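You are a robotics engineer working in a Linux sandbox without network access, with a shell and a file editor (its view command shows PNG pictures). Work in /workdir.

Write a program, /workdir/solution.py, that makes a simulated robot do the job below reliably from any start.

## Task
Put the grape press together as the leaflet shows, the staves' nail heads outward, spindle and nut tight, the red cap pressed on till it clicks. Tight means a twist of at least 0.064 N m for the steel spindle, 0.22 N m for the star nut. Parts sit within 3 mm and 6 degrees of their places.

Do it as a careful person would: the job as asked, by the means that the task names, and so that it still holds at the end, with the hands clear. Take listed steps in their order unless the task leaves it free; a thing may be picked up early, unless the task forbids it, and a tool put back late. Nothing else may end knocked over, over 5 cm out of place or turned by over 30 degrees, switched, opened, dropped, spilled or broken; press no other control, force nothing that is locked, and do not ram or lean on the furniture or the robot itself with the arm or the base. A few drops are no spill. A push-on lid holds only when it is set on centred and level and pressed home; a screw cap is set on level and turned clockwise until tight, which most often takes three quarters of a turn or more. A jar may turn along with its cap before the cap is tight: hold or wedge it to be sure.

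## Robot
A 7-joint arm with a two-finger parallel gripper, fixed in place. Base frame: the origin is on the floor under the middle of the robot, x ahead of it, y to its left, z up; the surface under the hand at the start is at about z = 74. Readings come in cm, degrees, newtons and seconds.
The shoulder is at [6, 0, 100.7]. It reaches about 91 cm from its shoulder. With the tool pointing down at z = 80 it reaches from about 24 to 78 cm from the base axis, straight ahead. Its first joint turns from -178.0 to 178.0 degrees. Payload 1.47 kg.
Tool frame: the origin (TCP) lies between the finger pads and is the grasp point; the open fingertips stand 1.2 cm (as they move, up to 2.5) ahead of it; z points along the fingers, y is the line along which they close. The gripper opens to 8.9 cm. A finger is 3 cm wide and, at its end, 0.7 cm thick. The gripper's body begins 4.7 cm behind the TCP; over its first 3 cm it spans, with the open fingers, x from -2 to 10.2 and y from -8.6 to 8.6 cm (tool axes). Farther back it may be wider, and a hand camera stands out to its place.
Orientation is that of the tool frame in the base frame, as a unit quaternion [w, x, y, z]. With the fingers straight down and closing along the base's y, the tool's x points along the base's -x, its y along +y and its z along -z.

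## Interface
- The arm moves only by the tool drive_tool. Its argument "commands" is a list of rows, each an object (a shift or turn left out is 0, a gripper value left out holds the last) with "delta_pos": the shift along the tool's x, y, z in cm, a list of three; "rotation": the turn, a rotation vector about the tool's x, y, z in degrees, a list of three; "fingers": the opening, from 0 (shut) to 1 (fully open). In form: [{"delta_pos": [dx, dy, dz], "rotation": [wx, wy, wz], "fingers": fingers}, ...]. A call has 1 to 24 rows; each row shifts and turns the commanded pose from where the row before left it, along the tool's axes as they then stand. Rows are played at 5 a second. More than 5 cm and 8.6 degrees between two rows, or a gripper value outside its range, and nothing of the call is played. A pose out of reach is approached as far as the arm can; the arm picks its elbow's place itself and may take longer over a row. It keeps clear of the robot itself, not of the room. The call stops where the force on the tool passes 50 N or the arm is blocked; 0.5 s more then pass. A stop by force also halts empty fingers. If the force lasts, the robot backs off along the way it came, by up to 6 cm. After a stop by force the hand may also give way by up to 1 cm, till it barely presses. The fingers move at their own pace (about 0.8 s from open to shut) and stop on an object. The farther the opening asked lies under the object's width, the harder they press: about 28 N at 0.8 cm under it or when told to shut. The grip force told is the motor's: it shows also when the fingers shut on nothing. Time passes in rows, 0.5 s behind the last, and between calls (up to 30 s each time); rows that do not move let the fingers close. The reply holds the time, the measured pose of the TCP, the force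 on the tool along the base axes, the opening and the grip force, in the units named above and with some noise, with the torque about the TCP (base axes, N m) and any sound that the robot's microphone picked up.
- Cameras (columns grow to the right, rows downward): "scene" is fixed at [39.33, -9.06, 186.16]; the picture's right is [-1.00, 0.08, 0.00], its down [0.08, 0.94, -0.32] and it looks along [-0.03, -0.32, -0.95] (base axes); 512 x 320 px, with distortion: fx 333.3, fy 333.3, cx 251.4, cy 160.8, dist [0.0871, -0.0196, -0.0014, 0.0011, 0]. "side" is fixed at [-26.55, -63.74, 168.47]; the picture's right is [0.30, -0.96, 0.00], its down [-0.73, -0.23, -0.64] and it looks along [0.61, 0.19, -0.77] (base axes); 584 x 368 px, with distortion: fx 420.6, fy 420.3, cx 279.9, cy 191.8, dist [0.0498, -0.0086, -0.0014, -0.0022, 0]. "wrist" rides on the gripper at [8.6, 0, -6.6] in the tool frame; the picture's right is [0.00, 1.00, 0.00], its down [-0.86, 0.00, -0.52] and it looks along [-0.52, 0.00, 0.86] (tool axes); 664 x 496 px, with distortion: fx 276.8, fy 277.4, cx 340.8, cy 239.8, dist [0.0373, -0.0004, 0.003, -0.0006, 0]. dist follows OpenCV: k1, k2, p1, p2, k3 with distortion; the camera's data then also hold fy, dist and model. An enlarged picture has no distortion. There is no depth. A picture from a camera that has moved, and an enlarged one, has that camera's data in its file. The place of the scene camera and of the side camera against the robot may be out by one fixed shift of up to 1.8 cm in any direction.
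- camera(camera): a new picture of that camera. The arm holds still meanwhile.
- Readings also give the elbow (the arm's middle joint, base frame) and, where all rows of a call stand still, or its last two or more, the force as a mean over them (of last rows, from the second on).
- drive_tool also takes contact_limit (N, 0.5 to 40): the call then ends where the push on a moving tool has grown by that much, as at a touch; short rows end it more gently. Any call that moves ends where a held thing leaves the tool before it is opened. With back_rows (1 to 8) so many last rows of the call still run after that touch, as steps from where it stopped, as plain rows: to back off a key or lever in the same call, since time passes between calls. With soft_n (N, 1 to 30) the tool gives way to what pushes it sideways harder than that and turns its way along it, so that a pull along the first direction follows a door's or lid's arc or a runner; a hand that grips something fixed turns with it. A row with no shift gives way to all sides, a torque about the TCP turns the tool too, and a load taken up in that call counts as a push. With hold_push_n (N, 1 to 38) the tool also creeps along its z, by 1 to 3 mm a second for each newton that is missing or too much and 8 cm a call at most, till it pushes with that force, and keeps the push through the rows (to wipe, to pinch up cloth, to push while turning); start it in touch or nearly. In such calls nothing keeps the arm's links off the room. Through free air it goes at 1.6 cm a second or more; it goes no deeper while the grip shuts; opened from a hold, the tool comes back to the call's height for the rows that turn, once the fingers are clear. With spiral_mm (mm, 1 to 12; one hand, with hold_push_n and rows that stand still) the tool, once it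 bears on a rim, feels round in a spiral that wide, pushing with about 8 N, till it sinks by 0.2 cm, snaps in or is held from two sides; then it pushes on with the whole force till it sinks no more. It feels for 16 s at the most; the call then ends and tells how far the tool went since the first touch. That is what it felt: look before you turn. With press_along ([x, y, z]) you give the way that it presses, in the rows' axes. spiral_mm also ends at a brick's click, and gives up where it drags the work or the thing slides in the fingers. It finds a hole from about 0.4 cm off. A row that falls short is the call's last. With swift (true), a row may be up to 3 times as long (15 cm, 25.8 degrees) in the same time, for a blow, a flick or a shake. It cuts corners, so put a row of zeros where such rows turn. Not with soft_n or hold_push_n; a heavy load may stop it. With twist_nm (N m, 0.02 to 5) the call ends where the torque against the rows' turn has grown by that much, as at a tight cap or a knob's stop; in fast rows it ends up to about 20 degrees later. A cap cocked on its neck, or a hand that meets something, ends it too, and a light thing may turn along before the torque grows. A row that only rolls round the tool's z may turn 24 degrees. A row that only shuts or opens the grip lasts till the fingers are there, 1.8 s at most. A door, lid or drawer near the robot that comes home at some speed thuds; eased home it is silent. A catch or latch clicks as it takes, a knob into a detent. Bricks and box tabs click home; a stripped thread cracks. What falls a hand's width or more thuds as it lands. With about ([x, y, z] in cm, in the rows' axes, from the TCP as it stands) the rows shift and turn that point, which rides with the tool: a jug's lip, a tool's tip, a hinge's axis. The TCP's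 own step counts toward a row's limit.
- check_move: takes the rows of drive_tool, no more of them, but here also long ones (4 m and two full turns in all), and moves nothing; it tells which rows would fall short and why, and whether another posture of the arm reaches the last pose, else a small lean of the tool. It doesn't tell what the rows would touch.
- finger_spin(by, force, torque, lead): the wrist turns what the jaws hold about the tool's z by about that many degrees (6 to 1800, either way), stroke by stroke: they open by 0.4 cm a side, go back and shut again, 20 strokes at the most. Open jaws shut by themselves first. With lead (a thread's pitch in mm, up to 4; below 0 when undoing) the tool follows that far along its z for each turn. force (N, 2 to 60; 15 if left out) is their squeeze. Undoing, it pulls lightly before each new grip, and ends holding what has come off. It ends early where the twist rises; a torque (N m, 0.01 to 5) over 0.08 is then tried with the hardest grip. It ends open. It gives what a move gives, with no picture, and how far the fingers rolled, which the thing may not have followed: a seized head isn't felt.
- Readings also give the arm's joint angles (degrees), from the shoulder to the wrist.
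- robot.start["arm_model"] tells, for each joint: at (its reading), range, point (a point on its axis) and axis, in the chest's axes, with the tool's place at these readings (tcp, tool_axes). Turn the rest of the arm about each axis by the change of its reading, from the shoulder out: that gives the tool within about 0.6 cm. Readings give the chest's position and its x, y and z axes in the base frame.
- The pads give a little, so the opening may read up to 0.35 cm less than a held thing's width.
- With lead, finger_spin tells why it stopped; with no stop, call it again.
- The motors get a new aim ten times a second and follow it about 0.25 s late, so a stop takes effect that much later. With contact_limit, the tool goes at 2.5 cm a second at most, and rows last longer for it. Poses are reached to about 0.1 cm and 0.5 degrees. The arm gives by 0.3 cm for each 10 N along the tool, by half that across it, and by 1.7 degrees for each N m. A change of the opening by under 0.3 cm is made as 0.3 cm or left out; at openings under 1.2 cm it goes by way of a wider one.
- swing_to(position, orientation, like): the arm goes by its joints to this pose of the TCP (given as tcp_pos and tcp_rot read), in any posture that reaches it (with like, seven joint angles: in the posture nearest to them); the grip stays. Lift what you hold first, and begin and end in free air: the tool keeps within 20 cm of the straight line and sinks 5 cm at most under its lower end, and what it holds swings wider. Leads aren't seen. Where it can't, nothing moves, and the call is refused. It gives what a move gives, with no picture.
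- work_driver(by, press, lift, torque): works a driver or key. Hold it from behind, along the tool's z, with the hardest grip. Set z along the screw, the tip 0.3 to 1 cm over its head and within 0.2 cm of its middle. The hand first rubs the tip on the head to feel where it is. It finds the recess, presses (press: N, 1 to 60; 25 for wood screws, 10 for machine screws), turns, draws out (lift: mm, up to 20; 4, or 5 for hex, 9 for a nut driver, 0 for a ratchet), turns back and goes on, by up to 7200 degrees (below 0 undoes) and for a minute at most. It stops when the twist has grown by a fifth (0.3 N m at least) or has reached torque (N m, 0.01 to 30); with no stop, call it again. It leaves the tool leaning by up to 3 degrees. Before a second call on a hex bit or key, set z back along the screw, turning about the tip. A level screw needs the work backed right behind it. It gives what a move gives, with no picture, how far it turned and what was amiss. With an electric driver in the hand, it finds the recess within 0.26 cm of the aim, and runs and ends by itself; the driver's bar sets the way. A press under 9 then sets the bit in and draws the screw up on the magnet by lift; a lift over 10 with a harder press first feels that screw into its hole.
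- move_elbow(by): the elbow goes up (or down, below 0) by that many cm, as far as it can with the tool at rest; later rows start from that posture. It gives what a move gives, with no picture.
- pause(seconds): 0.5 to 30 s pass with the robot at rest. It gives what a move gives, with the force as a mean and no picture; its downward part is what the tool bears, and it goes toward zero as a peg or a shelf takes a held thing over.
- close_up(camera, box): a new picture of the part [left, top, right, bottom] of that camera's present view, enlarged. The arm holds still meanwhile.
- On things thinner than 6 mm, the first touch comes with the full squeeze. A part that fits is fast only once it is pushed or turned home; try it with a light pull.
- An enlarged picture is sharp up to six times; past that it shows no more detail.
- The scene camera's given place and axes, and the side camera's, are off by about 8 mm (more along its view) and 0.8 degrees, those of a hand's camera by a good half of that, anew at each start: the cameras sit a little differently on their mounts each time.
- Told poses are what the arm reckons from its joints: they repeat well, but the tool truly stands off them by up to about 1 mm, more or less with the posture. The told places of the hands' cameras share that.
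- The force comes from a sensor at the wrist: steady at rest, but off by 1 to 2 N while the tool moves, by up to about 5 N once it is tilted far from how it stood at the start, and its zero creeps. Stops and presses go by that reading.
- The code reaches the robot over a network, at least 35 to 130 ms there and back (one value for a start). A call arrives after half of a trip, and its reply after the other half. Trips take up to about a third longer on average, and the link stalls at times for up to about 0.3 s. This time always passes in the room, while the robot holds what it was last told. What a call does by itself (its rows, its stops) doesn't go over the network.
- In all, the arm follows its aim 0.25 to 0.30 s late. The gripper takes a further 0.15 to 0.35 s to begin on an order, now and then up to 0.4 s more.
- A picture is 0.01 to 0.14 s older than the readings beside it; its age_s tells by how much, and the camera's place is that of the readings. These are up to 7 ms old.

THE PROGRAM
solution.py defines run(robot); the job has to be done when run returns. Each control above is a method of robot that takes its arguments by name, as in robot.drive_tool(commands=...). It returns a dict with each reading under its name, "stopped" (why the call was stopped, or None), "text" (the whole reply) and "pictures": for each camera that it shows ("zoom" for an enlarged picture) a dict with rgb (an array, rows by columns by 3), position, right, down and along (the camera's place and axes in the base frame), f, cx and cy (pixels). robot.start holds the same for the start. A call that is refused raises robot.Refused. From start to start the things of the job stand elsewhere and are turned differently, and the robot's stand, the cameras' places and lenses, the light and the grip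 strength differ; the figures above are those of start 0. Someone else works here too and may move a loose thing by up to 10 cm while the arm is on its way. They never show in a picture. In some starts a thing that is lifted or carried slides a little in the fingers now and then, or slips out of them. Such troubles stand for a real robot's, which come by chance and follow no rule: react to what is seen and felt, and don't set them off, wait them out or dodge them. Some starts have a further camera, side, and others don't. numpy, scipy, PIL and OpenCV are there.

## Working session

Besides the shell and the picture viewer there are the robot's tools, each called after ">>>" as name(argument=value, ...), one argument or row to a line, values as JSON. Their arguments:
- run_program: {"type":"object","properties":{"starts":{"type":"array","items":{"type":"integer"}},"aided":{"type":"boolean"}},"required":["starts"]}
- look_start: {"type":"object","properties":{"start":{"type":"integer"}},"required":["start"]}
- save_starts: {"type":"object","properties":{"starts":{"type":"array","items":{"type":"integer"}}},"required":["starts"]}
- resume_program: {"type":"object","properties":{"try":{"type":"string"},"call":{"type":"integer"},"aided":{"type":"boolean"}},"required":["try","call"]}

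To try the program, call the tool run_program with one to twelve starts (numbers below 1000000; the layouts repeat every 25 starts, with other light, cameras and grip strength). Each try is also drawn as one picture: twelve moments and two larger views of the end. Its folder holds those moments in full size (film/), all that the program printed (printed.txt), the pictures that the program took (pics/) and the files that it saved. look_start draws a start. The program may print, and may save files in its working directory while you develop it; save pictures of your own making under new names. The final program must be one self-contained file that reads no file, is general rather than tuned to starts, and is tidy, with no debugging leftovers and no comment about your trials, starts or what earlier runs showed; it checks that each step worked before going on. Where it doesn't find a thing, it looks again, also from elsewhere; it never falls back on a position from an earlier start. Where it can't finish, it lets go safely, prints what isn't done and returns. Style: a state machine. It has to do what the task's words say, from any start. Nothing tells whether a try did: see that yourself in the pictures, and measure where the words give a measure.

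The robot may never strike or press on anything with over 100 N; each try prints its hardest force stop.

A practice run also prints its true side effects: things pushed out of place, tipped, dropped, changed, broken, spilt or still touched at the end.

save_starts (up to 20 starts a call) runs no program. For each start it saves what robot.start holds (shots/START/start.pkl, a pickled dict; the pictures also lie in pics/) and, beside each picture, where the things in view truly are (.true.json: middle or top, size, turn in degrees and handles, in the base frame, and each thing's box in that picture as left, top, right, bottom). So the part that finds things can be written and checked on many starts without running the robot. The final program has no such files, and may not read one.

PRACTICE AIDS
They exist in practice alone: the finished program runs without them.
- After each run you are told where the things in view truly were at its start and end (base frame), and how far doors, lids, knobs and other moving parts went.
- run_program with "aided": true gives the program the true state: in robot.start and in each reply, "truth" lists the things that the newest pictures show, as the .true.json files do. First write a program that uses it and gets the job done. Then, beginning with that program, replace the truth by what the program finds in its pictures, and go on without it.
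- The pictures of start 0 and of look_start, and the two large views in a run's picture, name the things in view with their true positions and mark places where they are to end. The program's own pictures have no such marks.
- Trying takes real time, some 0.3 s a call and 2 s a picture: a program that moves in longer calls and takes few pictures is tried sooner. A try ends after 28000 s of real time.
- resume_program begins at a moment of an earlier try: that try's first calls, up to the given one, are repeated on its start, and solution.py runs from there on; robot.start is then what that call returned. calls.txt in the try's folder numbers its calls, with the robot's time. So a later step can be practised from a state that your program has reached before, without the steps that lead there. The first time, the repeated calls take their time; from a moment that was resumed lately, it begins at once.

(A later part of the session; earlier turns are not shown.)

```bash
cd /workdir/dev && cat build.sh && ls && wc -l p*.py && ./build.sh final && cd .. && python -m py_compile solution.py && wc -l solution.py && awk 'length>120' solution.py | wc -l
```

```text
#!/bin/bash
cd /workdir/dev
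if [ "$1" = final ]; then cat p[0-9]_*.py > ../solution.py; else cat p[0-9]_*.py > ../solution.py; sed "s/__STOP__/${1:-None}/; s/__SCRIPT__/${2:-None}/" z_dev.py >> ../solution.py; fi
python -m py_compile ../solution.py && wc -l ../solution.py
build.sh
cases.py
dv.py
e1.py
e10.py
e11.py
e12.py
e13.py
e14.py
e15.py
e16.py
e17.py
e18.py
e19.py
e2.py
e20.py
e21.py
e22.py
e23.py
e24.py
e25.py
e26.py
e27.py
e3.py
e4.py
e5.py
e6.py
e7.py
e8.py
e9.py
ed.py
endm.py
ev.py
ev2.py
lay.py
lb.py
lg.py
lib0.py
lib1.py
look.sh
m1.py
m2.py
m3.py
m4.py
m5.py
m6.py
m7.py
m8.py
m9.py
mont.py
p0_head.py
p1_mesh.py
p2_parts.py
p3_view.py
p4_search.py
p5_arm.py
p6_world.py
p7_eyes.py
p8_job.py
pv.py
seq.py
sh.py
st.py
t1.py
t10.py
t11.py
t12.py
t13.py
t14.py
t15.py
t16.py
t17.py
t18.py
t19.py
t2.py
t20.py
t21.py
t22.py
t23.py
t24.py
t25.py
t26.py
t27.py
t28.py
t29.py
t3.py
t30.py
t31.py
t32.py
t33.py
t34.py
t35.py
t36.py
t37.py
t38.py
t39.py
t4.py
t40.py
t41.py
t42.py
t43.py
t44.py
t45.py
t46.py
t47.py
t48.py
t49.py
t5.py
t50.py
t51.py
t52.py
t53.py
t54.py
t55.py
t56.py
t57.py
t58.py
t59.py
t6.py
t60.py
t61.py
t62.py
t63.py
t7.py
t8.py
t9.py
z_dev.py
    73 p0_head.py
   111 p1_mesh.py
   221 p2_parts.py
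   151 p3_view.py
   309 p4_search.py
   219 p5_arm.py
   375 p6_world.py
   164 p7_eyes.py
   781 p8_job.py
    11 pv.py
  2415 total
2404 ../solution.py
2404 solution.py
0
```

```bash
cd /workdir/dev && cp -r /workdir/dev /workdir/dev_bak11 2>/dev/null; cat z_dev.py; ./build.sh None "[1,2,-14,-15,16,-17,-18]"
```

```text
# ================================================================ development wrapper
import pickle as _pk, time as _tm, traceback as _tb
np.set_printoptions(precision=2, suppress=True, linewidth=220)
STOP_AT = __STOP__
SCRIPT = __SCRIPT__
_LOG = []
def _log(*a):
    with open("log.txt", "a") as f: print(*a, file=f)
def _snap(job):
    w = job.world; names = {id(w.pan): 0, id(w.rack): 2, id(w.stand): 3}
    return dict(things=[(t.local, None if t.base is None else names[id(t.base)]) for t in (w.pan, w.leaflet, w.rack, w.stand, *w.parts)],
                outline=w.outline, mount=job.arm.mount, tone=job.eyes.tone, load=job.arm.load and (job.arm.load[0].name, job.arm.load[1]),
                thing=None if job.thing is None else ([w.pan, w.leaflet, w.rack, w.stand, *w.parts].index(job.thing)), done=[w.parts.index(t) for t in job.done])
def _mesh_name(m):
    for k in (PAN, RACK, STAND, SPINDLE, GRID, STAVE, HOOP, BOARD, PLATE, NUT, CAP, CUP, SPOUT):
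        if m is k.mesh: return k.name
        if m.solids[0] is k.mesh.solids[0]: return k.name + "+"
    return "rack*"
def run(robot):
    global fit_pose, colour_share
    snap = None
    if SCRIPT == "resume":
        snap = _pk.loads(__import__("base64").b64decode(SNAP)); real = robot
        class Proxy:
            start = {**snap["start"], **real.start, "pictures": {**real.start["pictures"], **snap["start"]["pictures"]}}
            def __getattr__(s, k): return getattr(real, k)
        robot = Proxy(); globals()["SCRIPT"] = None
    t0 = _tm.time(); job = Job(robot); arm = job.arm; cur = ["", 0]
    fit0, col0 = fit_pose, colour_share
    def fit(mesh, T, views, sigma, reaches, covers=(), frame=None):
        U, s = fit0(mesh, T, views, sigma, reaches, covers, frame)
        if cur[0] not in ("survey", "calibrate", "gauge", "identify"):
            c = mesh.centre(); F = pose(R=frame[:3, :3]) if frame is not None else np.eye(4)
            _log("      fit", _mesh_name(mesh), "r%.2f" % reaches[0], "s%.2f" % s, (apply(U, c) - apply(T, c)) @ F[:3, :3], rotvec(inv(F) @ U @ inv(T) @ F).round(1))
        return U, s
    def col(*a):
        s = col0(*a)
        if s < 0.6: _log("      colour %.2f" % s)
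        return s
    fit_pose, colour_share = fit, col
    read0, pic0 = arm.read, arm.picture
    def read(reply):
        if reply.get("stopped") or reply.get("heard"):
            _log("      stop", str(reply.get("stopped"))[:110], reply.get("heard", ""), np.array(reply["tcp_pos"]), "F", reply["ft_force"], "M", reply["moment"], "w", reply["gripper_width"])
        elif cur[0] == "screw_nut" and abs(reply["moment"][2]) > 0.06: _log("      M", reply["moment"][2], reply["joint angles"][6], reply["gripper_width"])
        if "short" in reply.get("text", ""): _log("      text", reply["text"][:300].replace("\n", " "))
        return read0(reply)
    def picture():
        v = pic0(); cur[1] += 1
        _log("      pic", cur[1], "err", (arm.tool - arm.aim)[:3, 3], "q", arm.joints.round().astype(int))
        with open("meta.pkl", "ab") as f:
            _pk.dump(dict(_snap(job), n=cur[1], state=cur[0], tool=v.tool, width=arm.width, lens=(v.f, v.c, v.dist), png=cv2.imencode(".png", v.rgb)[1]), f)
        return v
    arm.read, arm.picture = read, picture
    _pk.dump({k: v for k, v in robot.start.items() if k != "pictures"} | {"pictures": {"scene": {k: v for k, v in robot.start["pictures"]["scene"].items() if k != "rgb"}}}, open("start.pkl", "wb"))
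    rng = np.random.default_rng(int(abs(robot.start["tcp_pos"][0] * 100) + robot.start["pictures"]["wrist"]["rgb"].sum()) % 100000)
    out0, lead0 = job.eyes.make_out, leaders; rated = []
    def lead(kind, R, count):
        if isinstance(R, list): rated[:] = [R]
        return lead0(kind, R, count)
    def make_out(thing, search, places):
        c = cur[0]; cur[0] = "identify"; rated.clear(); T = out0(thing, search, places); cur[0] = c
        if rated: _log("      out", thing.kind.name, *["%.2f %s %s" % ([m for m, X in rated[0] if X is U][0], apply(U, thing.kind.centre).round(1), -U[2, :3]) for U in lead0(thing.kind, rated[0], 2)])
        return T
    globals()["leaders"], job.eyes.make_out = lead, make_out
    pending = {}
    drag0 = choose_drag
    def drag(world, thing):
        f = drag0(world, thing)
        if f: _log("      DRAG", arm.chain.polar(f[0]).round(), f[1], "to", thing.middle + f[1])
        return f
    globals()["choose_drag"] = drag
    def inject():
        leave = job.seated_tool()
        R = [arm.aim] + job.world.route(arm.aim, shift(z=max(job.world.lift(leave, arm.width, job.world.points(), arm.load), job.seat.mouth + 2)) @ leave, arm.width, arm.load)
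        L = rng.uniform(4, 14); P = []
        for a, b in zip(R, R[1:]):
            d = np.linalg.norm((b - a)[:3, 3])
            if d >= L: P.append(shift(*(b - a)[:3, 3] * L / d) @ a); break
            P.append(b); L -= d
        arm.line(*P); arm.line(arm.aim @ turn(*rng.normal(0, 3, 3)))
        _log("      INJECT", arm.load[0].name, (arm.aim - job.plan.take)[:3, 3].round(1))
        arm.load = None; arm.fingers(job.plan.width + 1.5)
        raise Dropped("injected")
    state = job.survey
    if snap:
        w = job.world; ths = [w.pan, w.leaflet, w.rack, w.stand, *w.parts]
        for t, (l, b) in zip(ths, snap["things"]): t.local, t.base = l, None if b is None else ths[b]
        w.outline, arm.mount, job.eyes.tone, job.done = snap["outline"], snap["mount"], snap["tone"], [w.parts[i] for i in snap["done"]]
        job.steps = leaflet_steps(w); state = job.restart = job.choose; ths[snap["thing"]].doubtful = True
    while state:
        if SCRIPT and job.steps and not pending:
            job.steps = [job.steps[abs(k) - 1] for k in SCRIPT]; pending = {id(s): 5 * (k < 0) for s, k in zip(job.steps, SCRIPT)}
        if SCRIPT and state == job.let_go and job.steps and not arm.load and len(job.done) < len(job.steps):
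            _log("   GAVE UP", job.steps.pop(len(job.done)).kind.name); job.setbacks = job.moves = 0; state = job.choose
            job.thing.failures = 99
        if state == job.carry and job.steps and pending.get(id(job.steps[len(job.done)])) and job.thing.kind is job.steps[len(job.done)].kind:
            hard = tilt_of(job.plan.source) > (150 if job.thing.kind in (CAP, NUT) else 60)
            pending[id(job.steps[len(job.done)])] -= 1
            if hard: pending[id(job.steps[len(job.done)])] = 0
            else: state = inject; job.setbacks = job.moves = 0
        cur[0] = state.__name__
        extra = ""
        if cur[0] == "approach":
            extra = f"{job.thing.kind.name} w{job.plan.width:.1f}{'~' * job.plan.loose} o{job.plan.opening:.1f} take {arm.chain.polar(job.plan.take).round()} leave {arm.chain.polar(job.plan.leave).round()} -> {job.seat.base.kind.name if job.seat.base else 'table%d' % tilt_of(job.plan.target)}"
        if cur[0] in ("release", "feel", "start_thread") and arm.load:
            extra = f"{(arm.tool - job.seated_tool())[:3, 3]} F {arm.force}"
        if cur[0] == "drag": extra = f"{job.thing.middle} z {job.thing.pose[:3, 2]}"
        if cur[0] == "identify": extra = f"excess {arm.excess:.2f}"; print(extra)
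        if cur[0] == "lower": extra = f"{job.aside}" if job.aside.any() else ""
        if cur[0] == "carry": extra = f"w {arm.width} F {arm.force}"
        _log(f"{arm.reply['t']:.0f}/{_tm.time() - t0:.0f} [{len(job.done)}] {cur[0]}", extra)
        if cur[0] == STOP_AT or STOP_AT == len(job.done): break
        try:
            state = state()
        except (Trouble, robot.Refused) as trouble:
            _log("   TROUBLE", trouble); state = job.troubled(state, trouble)
        except Exception:
            _log(_tb.format_exc()); print(_tb.format_exc()[-600:]); break
    _pk.dump(_snap(job), open("end.pkl", "wb"))
    print("done", len(job.done), "t", arm.reply["t"], "real", round(_tm.time() - t0))
2527 ../solution.py
```

```bash
cd /workdir/dev && cat p8_job.py
```

```text
# ---------------------------------------------------------------- the job

TOUCH = 4.0
GIVE = 0.015
EASY_REACH = 61.0
PATIENCE = 8
NUT_TWIST = 0.32
PROBES = np.array([(0, 0), (0, 0), (0.14, 0), (-0.14, 0), (0, 0.14), (0, -0.14), (0.25, 0.1), (-0.25, 0.1)])
STUBBY = (GRID, PLATE, NUT, CAP, SPOUT)
ANGULAR = (STAVE, BOARD, NUT, SPOUT)


def likes(kind, T):
    """The poses in which a thing looks the same; of a round thing on its side, those with a nearly level x axis."""
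    if kind.round and 10 < tilt_of(T) < 170:
        level_x = np.degrees(np.arctan2(-T[2, 0], T[2, 1]))
        return [T @ turn(z=level_x + slant) @ S for S in kind.same[::9] for slant in (0, -7, 7, -14, 14)]
    return [T @ S for S in kind.same]


class Seat:
    """Where a kind of thing can go: poses in the frame of a base, or on the table.

    Lowered there, the thing can first touch `mouth` above, and is in once it is less than `play` above.
    The hand may let go up to `drop` above. A fastened thing ends `travel` lower. `swerve` is how far
    the thing keeps along its own x and y, low down and high up, to pass what is in its way.
    """

    def __init__(self, kind, base, places, mouth, play=0.3, drop=0.0, travel=0.0, swerve=((0, 0), (0, 0)), roll=0.0):
        self.kind, self.base, self.places, self.mouth, self.play = kind, base, places, mouth, play
        self.drop, self.travel, self.swerve, self.roll = drop, travel, swerve, roll

    @property
    def frame(self):
        return np.eye(4) if self.base is None else self.base.pose

    def station(self, world, thing, grips):
        poses = [T for place in self.places for T in likes(self.kind, self.frame @ place)]
        lean = 70 if self.base is not world.pan else 25 if self.kind is SPINDLE else 46
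        return Station(world, thing, poses, grips, self.drop, self.roll, lean)

    def holds(self, thing):
        """Whether a thing is in this seat, or on its thread."""
        _, angle, goal = self.kind.offset(thing.pose, self.frame @ self.places[0])
        x, y, z = thing.middle - apply(goal, self.kind.centre)
        askew = tilt_of(thing.pose) if self.travel else angle
        return np.hypot(x, y) < 0.3 and -self.travel - 0.5 < z < 0.3 and askew < 5


def on_table(kind, places):
    """A seat on the bare table, where the first touch is the end of the way."""
    return Seat(kind, None, places, 0.5, play=2.0)


def leaflet_steps(world):
    """The seats on the press in the leaflet's order; of the staves and the boards, the farther ones first."""
    pan = world.pan

    def far_first(places):
        return sorted(places, key=lambda T: -world.chain.distance(pan.pose @ T @ shift(y=2)))

    return [Seat(SPINDLE, pan, [shift(z=6.95)], 0.1, travel=0.9, roll=-90),
            Seat(GRID, pan, [shift(z=7.0)], 14.25, drop=3.0),
            *(Seat(STAVE, pan, [T], 1.6, drop=1.15)
              for T in far_first([turn(z=18 + 36 * k) @ flat(5.78, 0, 7.0, 90) for k in range(10)])),
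            Seat(HOOP, pan, [shift(z=14.2)], 1.6),
            *(Seat(BOARD, pan, [T], 7.2, play=1.1, swerve=((0, 0.12), (0, -0.3)))
              for T in far_first([flat(0, 0, 8.6, 0), flat(0, 0, 8.6, 180)])),
            Seat(PLATE, pan, [shift(z=16.6)], 4.65),
            Seat(NUT, pan, [shift(z=18.63)], 2.62, travel=1.03, roll=-90),
            Seat(CAP, pan, [shift(z=20.37)], 0.88, travel=0.12),
            Seat(CUP, pan, [shift(15.97, 0, 1.08)], 0.6),
            Seat(SPOUT, pan, [shift(10.5, 0, 6.25)], 1.55, swerve=((0, 0), (0.6, 0)))]


class Job:
    """The state machine. Each state is a method that returns the next state, or None at the end."""

    def __init__(self, robot):
        self.arm = Arm(robot)
        self.world = World(self.arm.chain)
        self.eyes = Eyes(self.arm, self.world)
        scene = robot.start["pictures"]["scene"]
        eye, along = np.array(scene["position"]), np.array(scene["along"])
        self.bearing = self.arm.chain.polar(shift(*eye + along * (TABLE - eye[2]) / along[2]) @ DOWN)[0]
        self.front = self.arm.chain.from_polar(self.bearing, 46, TABLE)[:3, 3]
        self.views, self.steps, self.done, self.amiss, self.restart = [], None, [], [], self.survey
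        self.thing = self.seat = self.origin = self.plan = self.place = self.lost = self.examined = None
        self.aside, self.free_force = np.zeros(2), np.zeros(3)
        self.setbacks = self.tries = self.moves = 0

    def run(self):
        state = self.survey
        while state:
            try:
                state = state()
            except (Trouble, self.arm.robot.Refused) as trouble:
                state = self.troubled(state, trouble)

    # ---- getting to know the table

    def survey(self):
        """Finds the press and the leaflet."""
        arm, world = self.arm, self.world
        arm.line(shift(z=max(TABLE + 38 - arm.aim[2, 3], 0)) @ arm.aim)
        arm.roll(-arm.joints[6])
        arm.raise_elbow()
        self.views = self.eyes.overview(self.bearing, ROUND_FAR + (ROUND_WIDE if self.setbacks else ()))
        world.outline = table_outline(self.views)
        pan = None if world.outline is None else self.eyes.search(world.pan, self.views)
        if pan is None:
            raise Trouble("the press is not to be seen")
        world.pan.put(flat(*pan[:2, 3], TABLE, yaw_of(pan)))
        world.leaflet.put(find_leaflet(self.views, world.pan.pose, self.bearing))
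        return self.calibrate

    def calibrate(self):
        """Measures how the camera sits on the hand, by looking at the pan from all sides."""
        arm, world = self.arm, self.world
        bearing, distance = arm.chain.polar(world.pan.pose @ DOWN)[:2]
        for back, height, lean, roll in ((3, 26.5, 0, 100), (5, 20, 12, 0), (3, 26.5, 0, -100)):
            self.eyes.travel(arm.chain.from_polar(bearing, min(distance, 60) - back, TABLE + height, lean, 0, roll))
            self.views.append(self.eyes.look())
        self.align()
        return self.gauge if distance < 73 else self.identify

    def align(self):
        measured = calibrate(self.views, self.world.pan.pose)
        if measured is None:
            raise Trouble("the pictures of the pan do not agree")
        self.arm.mount = measured[0]
        self.world.pan.put(measured[1])
        for view in self.views:
            view.cam = view.tool @ self.arm.mount

    def gauge(self):
        """Touches the pan's floor lightly with the shut fingers, to learn how high the hand truly stands."""
        arm = self.arm
        bearing, distance = arm.chain.polar(self.world.pan.pose @ DOWN)[:2]
        nearer = np.clip(distance - 68, 0, 2.5)
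        floor = arm.chain.from_polar(bearing, distance - nearer, TABLE + 7.0 + tip(0), 0, 0, -90)
        arm.fingers(0)
        self.eyes.travel(shift(z=3) @ floor)
        touched = arm.line(shift(z=0.8) @ floor, step=0.5, contact_limit=TOUCH) or arm.line(
            shift(z=-1.2) @ floor, step=0.17, contact_limit=TOUCH)
        arm.line(shift(z=-0.2) @ arm.aim)
        excess = arm.tool[2, 3] - floor[2, 3]
        if not touched or abs(excess) > 0.8:
            raise Trouble("the pan's floor is not felt where it is seen")
        arm.excess += excess
        arm.line(shift(z=4) @ floor, step=1.5)
        arm.settle()
        arm.fingers(FULL_OPENING)
        arm.line(arm.chain.from_polar(bearing, min(distance, 60) - 3, TABLE + 26.5, 0, 0, -90))
        for view in self.views:
            view.tool = shift(z=-excess) @ view.tool
        self.align()
        return self.identify

    def identify(self):
        """Finds the rack, the stand and the loose parts, the large ones first."""
        world, eyes = self.world, self.eyes
        self.views = [classify(view, eyes.tone) for view in self.views[:-3]] + eyes.overview(self.bearing, ROUND_NEAR)
        world.outline = table_outline(self.views)
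        world.leaflet.put(find_leaflet(self.views, world.pan.pose, self.bearing))
        for thing in [world.rack, *world.large, world.stand, *world.small]:
            thing.put(eyes.search(thing, self.views, None if thing.kind is SPOUT else 1))
            if thing is world.rack and thing.local is not None:
                for stave, slot in zip(world.staves, SLOTS):
                    stave.put(thing.pose @ slot, thing)
            if thing is world.stand and thing.local is not None:
                world.spindle.put(thing.pose @ shift(z=0.8), thing)
        if world.rack.local is None or world.stand.local is None:
            raise Trouble("the rack or the spindle's stand is not to be seen")
        self.steps, self.restart, self.setbacks = leaflet_steps(world), self.choose, 0
        return self.choose

    # ---- what to do next

    def choose(self):
        """Decides whether to go on, and with what."""
        if len(self.done) == len(self.steps):
            return self.review
        self.moves += 1
        if self.moves > 8 * PATIENCE or self.setbacks > PATIENCE:
            return self.let_go
        if self.lost:
            self.thing, self.lost.hint = self.lost, self.lost.middle
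            return self.find
        return self.next_step if self.done else self.arrange

    def arrange(self):
        """Sees to it that all parts are known, the press is in easy reach and nothing will be shut in behind it."""
        world = self.world
        self.thing = next((thing for thing in world.parts if thing.local is None and thing.failures < 2), None)
        if self.thing:
            return self.find
        if world.chain.distance(world.pan.pose) > EASY_REACH + 2.5:
            return self.make_room
        self.thing = self.shut_in()
        return self.put_aside(self.front) if self.thing else self.next_step

    def next_step(self):
        """Picks the leaflet's next seat and a thing for it."""
        self.seat = self.steps[len(self.done)]
        spare = [thing for thing in self.world.parts if thing.kind is self.seat.kind and thing not in self.done]
        self.thing = thing = min(spare, key=self.turn_of)
        if thing.local is None:
            return self.find
        return self.examine if thing.doubtful else self.resume if self.seat.holds(thing) else self.prepare

    def turn_of(self, thing):
        """Orders like parts: one that is lost or lies on the press, then those with least trouble, strays first."""
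        world = self.world
        if thing.local is None:
            return thing.failures > 1, thing.failures, False, 0
        on_press = np.linalg.norm((thing.middle - world.pan.pose[:3, 3])[:2]) < 9 and thing.middle[2] > TABLE + 6
        return not on_press, thing.failures, thing.base is not None, world.chain.distance(thing.pose)

    def shut_in(self):
        """A loose part behind the press that the hand could no longer get at when its turn comes, or None."""
        world = self.world
        bearing, distance = world.chain.polar(world.pan.pose @ DOWN)[:2]
        for thing in world.known(world.pan, world.leaflet, world.rack, world.stand):
            way, far = world.chain.polar(shift(*thing.middle) @ DOWN)[:2]
            if thing.base is None and thing.failures < 3 and far > distance and abs(way - bearing) < 22:
                earlier = list(takewhile(lambda seat: seat.kind is not thing.kind, self.steps))
                built_in = [part for part in world.parts if any(part.kind is seat.kind for seat in earlier)]
                press = [apply(seat.frame @ shift(z=1) @ seat.places[0], seat.kind.dots) for seat in earlier]
                station = Station(world, thing, likes(thing.kind, thing.pose), thing.kind.grips)
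                station.points = summits(np.vstack([world.dots(thing, *built_in), *press]))
                if not any(station.best(g) for g in range(len(station.grips))):
                    return thing
        return None

    def resume(self):
        """Goes on with a thing that is already in its seat."""
        seat, thing = self.seat, self.thing
        goal = seat.frame @ seat.places[0]
        self.place = seat.places[0] @ turn(z=yaw_of(inv(goal) @ thing.pose) if thing.kind is NUT else 0)
        sunk = max(goal[2, 3] - thing.pose[2, 3], 0) if seat.travel else 0.0
        thing.put(shift(z=-sunk) @ seat.frame @ self.place, seat.base)
        return self.fasten if seat.travel else self.check

    def make_room(self):
        """The press stands too far off: plans to slide it nearer, and first puts aside what is in its way."""
        world, pan = self.world, self.world.pan.pose
        toward = flat(0, 0, 0, yaw_of(inv(pan)) + world.chain.polar(pan @ DOWN)[0] + 180)
        board, options = rect(-9.93, 19.74, -9.76, 9.76), []
        for aside in range(-40, 41, 10):
            ends = [shift(*apply(toward @ turn(z=aside), (length, 0, 0))) for length in np.arange(1, 16, 0.25)]
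            end = next((T for T in ends if world.chain.distance(pan @ T) < EASY_REACH), ends[-1])
            hulls = [cv2.convexHull(np.float32(np.vstack([board, board + T[:2, 3]]))) for T in (np.eye(4), end)]

            def blocks(thing):
                P = summits(apply(inv(pan) @ thing.pose, thing.kind.dots), 0.8)[:, :2]
                now, then = (np.array([-cv2.pointPolygonTest(hull, p, True) for p in P.tolist()]) for hull in hulls)
                return (then < np.minimum(now - 0.1, 0.6 if thing is world.rack else 1.5)).any()

            blocking = [thing for thing in world.known(world.pan) if thing.base is None and blocks(thing)]
            if all(thing in world.parts for thing in blocking):
                options.append((4 * len(blocking) + np.linalg.norm(end[:2, 3]) + 50 * (end is ends[-1]), end, blocking))
        if not options:
            raise Trouble("the press is out of reach and hemmed in")
        _, end, blocking = min(options, key=lambda option: option[0])
        if not blocking:
            self.thing, self.seat = world.pan, Seat(PAN, None, [pan @ end], 0)
            return self.prepare
        self.thing = blocking[0]
        swept = [apply(pan @ shift(*end[:3, 3] * u), PAN.dots) for u in (0.5, 1.0, 1.3)]
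        return self.put_aside(self.thing.middle, swept)

    def put_aside(self, near, avoid=()):
        """The state that goes on with moving the thing to a free spot near a place."""
        thing = self.thing
        if thing.doubtful:
            return self.examine
        spots = self.world.free_spots(thing, thing.kind.rests[0], near, avoid)
        self.seat = on_table(thing.kind, [T for spot in spots for T in spot])
        return self.prepare

    def find(self):
        """Looks for a thing that is not where it was: near that place first, then over the whole table."""
        world, eyes, thing = self.world, self.eyes, self.thing
        self.arm.fingers(FULL_OPENING)
        for near, stops in ((thing.hint, None), (None, ROUND_FAR + ROUND_NEAR), (None, ROUND_WIDE)):
            if stops or near is not None:
                views = eyes.overview(self.bearing, stops) if stops else eyes.inspect(near, away=22)
                T = eyes.search(thing, views, None if thing in world.parts else 1, near)
< truncated lines 292-468 >
....leave[:2, 3] - plan.take[:2, 3]) @ arm.aim, step=0.5, contact_limit=38)
        arm.line(arm.tool)
        arm.fingers(plan.release)
        pan.put(shift(*arm.tool[:2, 3] - start[:2, 3]) @ pan.pose)
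        arm.line(shift(z=4) @ arm.aim)
        arm.fingers(FULL_OPENING)
        if not self.eyes.follow(pan, self.eyes.inspect(pan.middle, (0,), 20), (1, 1, 0.03, 0.05, 0.05, 5)):
            self.lost = pan
        self.moves = 0
        return self.choose

    # ---- putting it in its seat

    def seated_tool(self):
        """The tool's pose when the load is in its seat."""
        return self.seat.frame @ self.place @ inv(self.arm.load[1])

    def carry(self):
        """Brings the load over its seat, and measures both it and the seat in one picture."""
        arm, world, eyes, seat = self.arm, self.world, self.eyes, self.seat
        leave = self.seated_tool()
        above = max(world.lift(leave, arm.width, world.points(), arm.load), seat.mouth + 2) + 3 * self.plan.loose
        eyes.travel(shift(z=above) @ leave)
        view = eyes.look()
        if arm.width < self.plan.least:
            arm.load = None
            raise Dropped("it is no longer between the fingers")
        local = None if self.plan.loose else eyes.held(view, self.tries >= 2)
        if local is not None:
            arm.load = seat.kind, local
        if np.linalg.norm(rotvec(inv(leave) @ self.seated_tool())) > 10:
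            return self.feel
        if seat.base and not eyes.follow(seat.base, [view]):
            self.lost = seat.base
            raise Trouble(f"the {seat.base.kind.name} is not where it was")
        self.free_force = arm.force
        self.aside = (seat.frame @ self.place)[:2, :2] @ PROBES[self.tries] * (seat.base is not None)
        return self.lower

    def lower(self):
        """Lowers the load, slowly where it enters and where it comes to rest, and gives way to what guides it."""
        arm, seat = self.arm, self.seat
        leave = self.seated_tool()
        short = min(rise(leave, hand_boxes(self.plan.release), self.world.points(), 0.1), seat.drop)
        end = short if short > 0.05 else -0.25 - seat.travel / 2
        low, high = np.array(seat.swerve) @ (seat.frame @ self.place)[:2, :2].T

        def at(height):
            return shift(*self.aside + low + (high - low) * ramp(height, 2.6, 5.5), height) @ leave

        heights = [arm.aim[2, 3] - leave[2, 3]]
        while heights[-1] > end:
            careful = -0.7 < heights[-1] - seat.mouth < 0.9 or heights[-1] < short + 0.7
            heights.append(max(heights[-1] - (0.17 if careful else 0.5), end))
        arm.line(at(heights[0]), step=1.0)
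        stopped = arm.follow([at(height) for height in heights[1:]], contact_limit=TOUCH)
        reached = arm.tool[2, 3] - leave[2, 3]
        if stopped and seat.kind is SPINDLE and seat.base and 0.2 < reached - seat.mouth < 3:
            # a slide along its own length hardly shows in a picture, but it does in an early touch
            arm.load = SPINDLE, inv(arm.tool) @ shift(z=seat.mouth - reached) @ arm.tool @ arm.load[1]
            reached = seat.mouth
        if not stopped or reached < max(short + seat.play, seat.drop) or self.plan.loose:
            return self.start_thread if seat.kind is SPINDLE and seat.travel else self.release
        if reached < min(heights[0], seat.mouth) - 0.15:
            self.aside += (arm.tool - at(reached))[:2, 3] + GIVE * (arm.force - self.free_force)[:2]
            return self.lower
        return self.feel

    def feel(self):
        """The load bears on something: feels for the hole with a stubby thing, or looks again and tries aside."""
        arm, seat = self.arm, self.seat
        leave = self.seated_tool()
        self.tries += 1
        if seat.base is None and self.tries > 2:
            return self.release
        if self.tries == len(PROBES):
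            raise Trouble(f"the {seat.kind.name} does not go in")
        if seat.base is self.world.stand and arm.tool[2, 3] - leave[2, 3] < seat.mouth - 0.7 and self.tries < 6:
            return self.stir
        if seat.kind in STUBBY and seat.base and self.tries % 2 and arm.tool[2, 3] - leave[2, 3] < seat.mouth + 0.5:
            arm.rest(3, hold_push_n=8, spiral_mm=4, press_along=(-arm.aim[2, :3]).tolist())
            if arm.tool[2, 3] - leave[2, 3] < seat.mouth - 0.3:
                self.aside = (arm.tool - leave)[:2, 3]
                return self.lower
        arm.line(shift(z=1) @ arm.aim, step=0.5)
        return self.carry

    def stir(self):
        """The spindle's shoulder bears on the stand: narrowing circles of its stub draw the stand right under it."""
        arm = self.arm
        centre = shift(z=0.35) @ arm.tool
        spiral = [shift(*circle(r, 1, 30 * k)[0]) @ centre for k, r in enumerate(np.linspace(0.22, 0.08, 84))]
        arm.follow([centre, *spiral, centre])
        self.aside = (centre - self.seated_tool())[:2, 3]
        return self.lower

    def release(self):
        arm, seat = self.arm, self.seat
        arm.load = None
        self.thing.put(seat.frame @ self.place, seat.base)
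        arm.fingers(self.plan.release)
        return self.fasten if seat.travel else self.check

    def check(self):
        """Backs off and sees whether the thing sits in its seat."""
        arm, world, eyes, thing, seat = self.arm, self.world, self.eyes, self.thing, self.seat
        thing.put(shift(z=-seat.travel) @ seat.frame @ self.place, seat.base)
        arm.line(shift(z=max(world.lift(arm.aim, arm.width, world.points()), 5)) @ arm.aim, step=1.5)
        if seat not in self.steps:
            thing.doubtful = True
            return self.choose
        if not self.sits(thing, [eyes.look()]) and not self.sits(thing, eyes.inspect(thing.middle)):
            raise Trouble(f"the {thing.kind.name} does not sit in its place")
        self.done.append(thing)
        self.setbacks = self.moves = 0
        return self.choose

    def sits(self, thing, views):
        """Whether the pictures show a thing where it is taken to be."""
        if thing.base and not self.eyes.follow(thing.base, views):
            return False
        T, share = self.eyes.refit(thing, views, (0.08, 0.08, 0.4, 2, 2, 2), (0.5, 0.35) + FINE, frame=thing.pose)
        x, y, z = apply(T, thing.kind.centre) - thing.middle
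        return share > 0.35 and np.hypot(x, y) < 0.3 and -0.5 < z < 0.33 and thing.kind.offset(T, thing.pose)[1] < 5

    # ---- fastening

    def fasten(self):
        return {SPINDLE: self.screw_spindle, NUT: self.screw_nut, CAP: self.press_cap}[self.seat.kind]

    def way_left(self):
        """How much farther the thing has to go down until it is fast."""
        return (self.thing.pose - self.seat.frame @ self.place)[2, 3] + self.seat.travel

    def start_thread(self):
        """Turns the spindle into the first of its thread, and tries it with a light pull."""
        arm = self.arm
        axis = shift(*apply(arm.tool @ arm.load[1], (0, 0, 0)))
        start = shift(z=-0.1) @ arm.aim
        sweep = 200 if tilt_of(arm.aim) > 172 and arm.joints[6] < -55 else 90
        arm.follow([axis @ turn(z=-a) @ inv(axis) @ start for a in np.arange(0, sweep + 1, 7.5)], twist_nm=0.3)
        bearing = arm.aim
        arm.line(shift(z=0.2) @ bearing)
        stopped = arm.line(shift(z=1.1) @ bearing, step=0.12, contact_limit=5)
        if not stopped and arm.force[2] > self.free_force[2] - 5:
            return self.feel
        arm.line(bearing)
        return self.release

    def stroke(self, width, sink, twist):
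        """Rolls back with open fingers, grips and turns three quarters. True if the twist ended it."""
        arm = self.arm
        arm.fingers(width + 1.1)
        arm.roll(-90 * np.floor((arm.chain.polar(arm.aim)[5] + 150) / 90))
        arm.raise_elbow()
        arm.fingers(width - 1.0)
        arm.rest(2)
        arm.line(shift(*GIVE * arm.force[:2]) @ arm.aim)
        by = 150 - arm.chain.polar(arm.aim)[5]
        return arm.roll(by, sink=sink * by / 360, twist_nm=twist) is not None

    def upright_over(self, local, width):
        """Brings the open hand, pointing straight down, to a pose in the frame of the thing."""
        arm = self.arm
        goal = self.thing.pose @ local @ DOWN @ shift(z=-tip(width))
        rolls = [goal @ turn(z=a) for a in range(0, 360, 90)]
        goal = min(rolls, key=lambda T: abs(arm.chain.polar(T)[5] - arm.chain.polar(arm.aim)[5]))
        if tilt_of(arm.aim) < 178 or np.linalg.norm((goal - arm.aim)[:3, 3]) > 1.5:
            self.eyes.travel(shift(z=5) @ goal)
            if arm.line(goal, step=0.7, contact_limit=TOUCH):
                raise Trouble(f"the fingers met the {self.thing.kind.name}")

    def screw_spindle(self):
        arm = self.arm
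        self.upright_over(shift(z=10.7), 1.2)
        home = arm.aim[2, 3] - self.way_left()
        for _ in range(12):
            twisted = self.stroke(1.2, 0.15, 0.07)
            if arm.aim[2, 3] < home + (0.3 if twisted else -0.1):
                break
        arm.fingers(2.4)
        arm.roll(-arm.chain.polar(arm.aim)[5])
        for _ in range(4):
            stopped = arm.read(arm.robot.finger_spin(by=720, force=20, torque=0.1, lead=1.5))
            arm.aim = arm.tool
            if stopped and "torque asked" in stopped:
                return self.check
        raise Trouble("the spindle does not come tight")

    def screw_nut(self):
        arm = self.arm
        self.upright_over(shift(z=0.55), 5.4)
        lowest = arm.aim[2, 3] - self.way_left() - 0.1
        for _ in range(20):
            if self.stroke(5.4, 0.175 if arm.aim[2, 3] > lowest else 0, 0.13) and self.tighten():
                self.place = self.place @ turn(z=wrap(yaw_of(inv(self.thing.pose) @ arm.tool @ DOWN), 90))
                arm.fingers(6.5)
                return self.check
        raise Trouble("the star nut does not come tight")

    def tighten(self):
        """Turns the nut in small steps and reads the twist at rest. True once that is well over what is asked."""
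        arm = self.arm
        arm.fingers(6.5)
        arm.roll(-90 * np.round(arm.chain.polar(arm.aim)[5] / 90))
        arm.rest(2)
        free = arm.twist
        arm.fingers(4.4)
        for step in range(40):
            arm.roll(2)
            twist = abs(arm.twist - free)
            if step >= 2 and twist > NUT_TWIST:
                return True
            if step >= 20 and twist < 0.06:
                break
        return False

    def press_cap(self):
        """Presses the cap with the shut fingertips, a little harder each time, until it clicks."""
        arm = self.arm
        self.eyes.travel(shift(z=3) @ arm.aim)
        arm.fingers(0)
        top = shift(*apply(self.thing.pose, (0, 0, 1.8))) @ turn(z=yaw_of(arm.aim @ DOWN)) @ DOWN @ shift(z=-tip(0))
        self.eyes.travel(shift(z=1.5) @ top)
        arm.line(shift(z=-0.2) @ top, step=0.17, contact_limit=TOUCH)
        while (not arm.heard_click() and arm.force[2] < 45
               and arm.aim[2, 3] > top[2, 3] - 5.5 and arm.tool[2, 3] > top[2, 3] - 0.8):
            if arm.line(shift(*GIVE * arm.force[:2], -0.13) @ arm.aim):
                break
        arm.line(shift(z=2) @ top, step=0.5)
        arm.fingers(4)
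        if not arm.heard_click():
            raise Trouble("the cap did not click")
        return self.check

    # ---- trouble, and the end

    def troubled(self, state, trouble):
        print(f"Trouble in '{state.__name__}': {trouble}")
        self.setbacks += 1
        if self.thing in self.world.parts and self.thing not in self.done:
            self.thing.doubtful = True
            self.thing.failures += not isinstance(trouble, Dropped)
        if state == self.grasp:
            self.world.snags.append(self.plan.take)
        if state == self.examine and self.thing.local is not None:
            self.thing.lose(self.thing.middle)
        if state in (self.let_go, self.park):
            return self.park if state == self.let_go else self.report
        if self.setbacks > PATIENCE + 2:
            return self.let_go
        return self.trace_drop if isinstance(trouble, Dropped) else self.recover

    def recover(self):
        """Gets clear, and has a thing in the hand put back where it came from."""
        arm = self.arm
        if not arm.load and arm.reply["grip_force"] > 3:
            arm.fingers(arm.width + 1.2)
        if arm.twisted():
            arm.untwist()
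        else:
            arm.back_off()
        if arm.load:
            self.seat, self.place, self.tries = self.origin, self.origin.places[0], 0
            self.plan.release = self.plan.opening
            return self.carry
        return self.let_go if self.setbacks > PATIENCE else self.restart

    def trace_drop(self):
        """A thing has left the hand: sees whether it fell into its seat or back into its old place."""
        arm, thing = self.arm, self.thing
        thing.hint, thing.barren = arm.tool[:3, 3] * (1, 1, 0) + (0, 0, TABLE), []
        arm.back_off()
        arm.fingers(self.plan.opening)
        for seat, place in ((self.seat, self.place), (self.origin, self.origin.places[0])):
            thing.put(seat.frame @ place, seat.base)
            below = np.linalg.norm((thing.middle - thing.hint)[:2]) < 9
            if below and self.sits(thing, self.eyes.inspect(thing.middle)):
                return self.release if seat is self.seat else self.choose
        thing.put(None)
        return self.choose

    def review(self):
        """A last look at the parts that show on the finished press."""
        views = self.eyes.inspect(apply(self.world.pan.pose, (5, 0, 12)), (-80, 0, 80), 18)
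        doubtful = [thing for thing in self.done
                    if thing.kind in (STAVE, HOOP, CAP, CUP, SPOUT) and not self.sits(thing, views)]
        self.amiss = [thing for thing in doubtful if not self.sits(thing, self.eyes.inspect(thing.middle))]
        return self.park

    def let_go(self):
        """Gives up. A thing in the hand is first lowered till it stands on what is under it."""
        arm = self.arm
        if arm.load:
            depth = apply(arm.tool @ arm.load[1], arm.load[0].dots)[:, 2].min() - TABLE + 0.3
            arm.line(shift(z=-depth) @ arm.aim, step=0.4, contact_limit=TOUCH)
            arm.load = None
            arm.fingers(arm.width + 1.2)
            arm.line(shift(z=8) @ arm.aim, step=1.0)
        return self.park

    def park(self):
        arm = self.arm
        self.eyes.travel(arm.chain.from_polar(self.bearing, 45, TABLE + 36))
        return self.report

    def report(self):
        missing = [seat.kind.name for seat in self.steps[len(self.done):]] if self.steps else ["all of it"]
        missing += [f"{thing.kind.name} (not seen in its place at the end)" for thing in self.amiss]
        print("Not done: " + ", ".join(missing) if missing else "The press is put together.")


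def run(robot):
    Job(robot).run()
```

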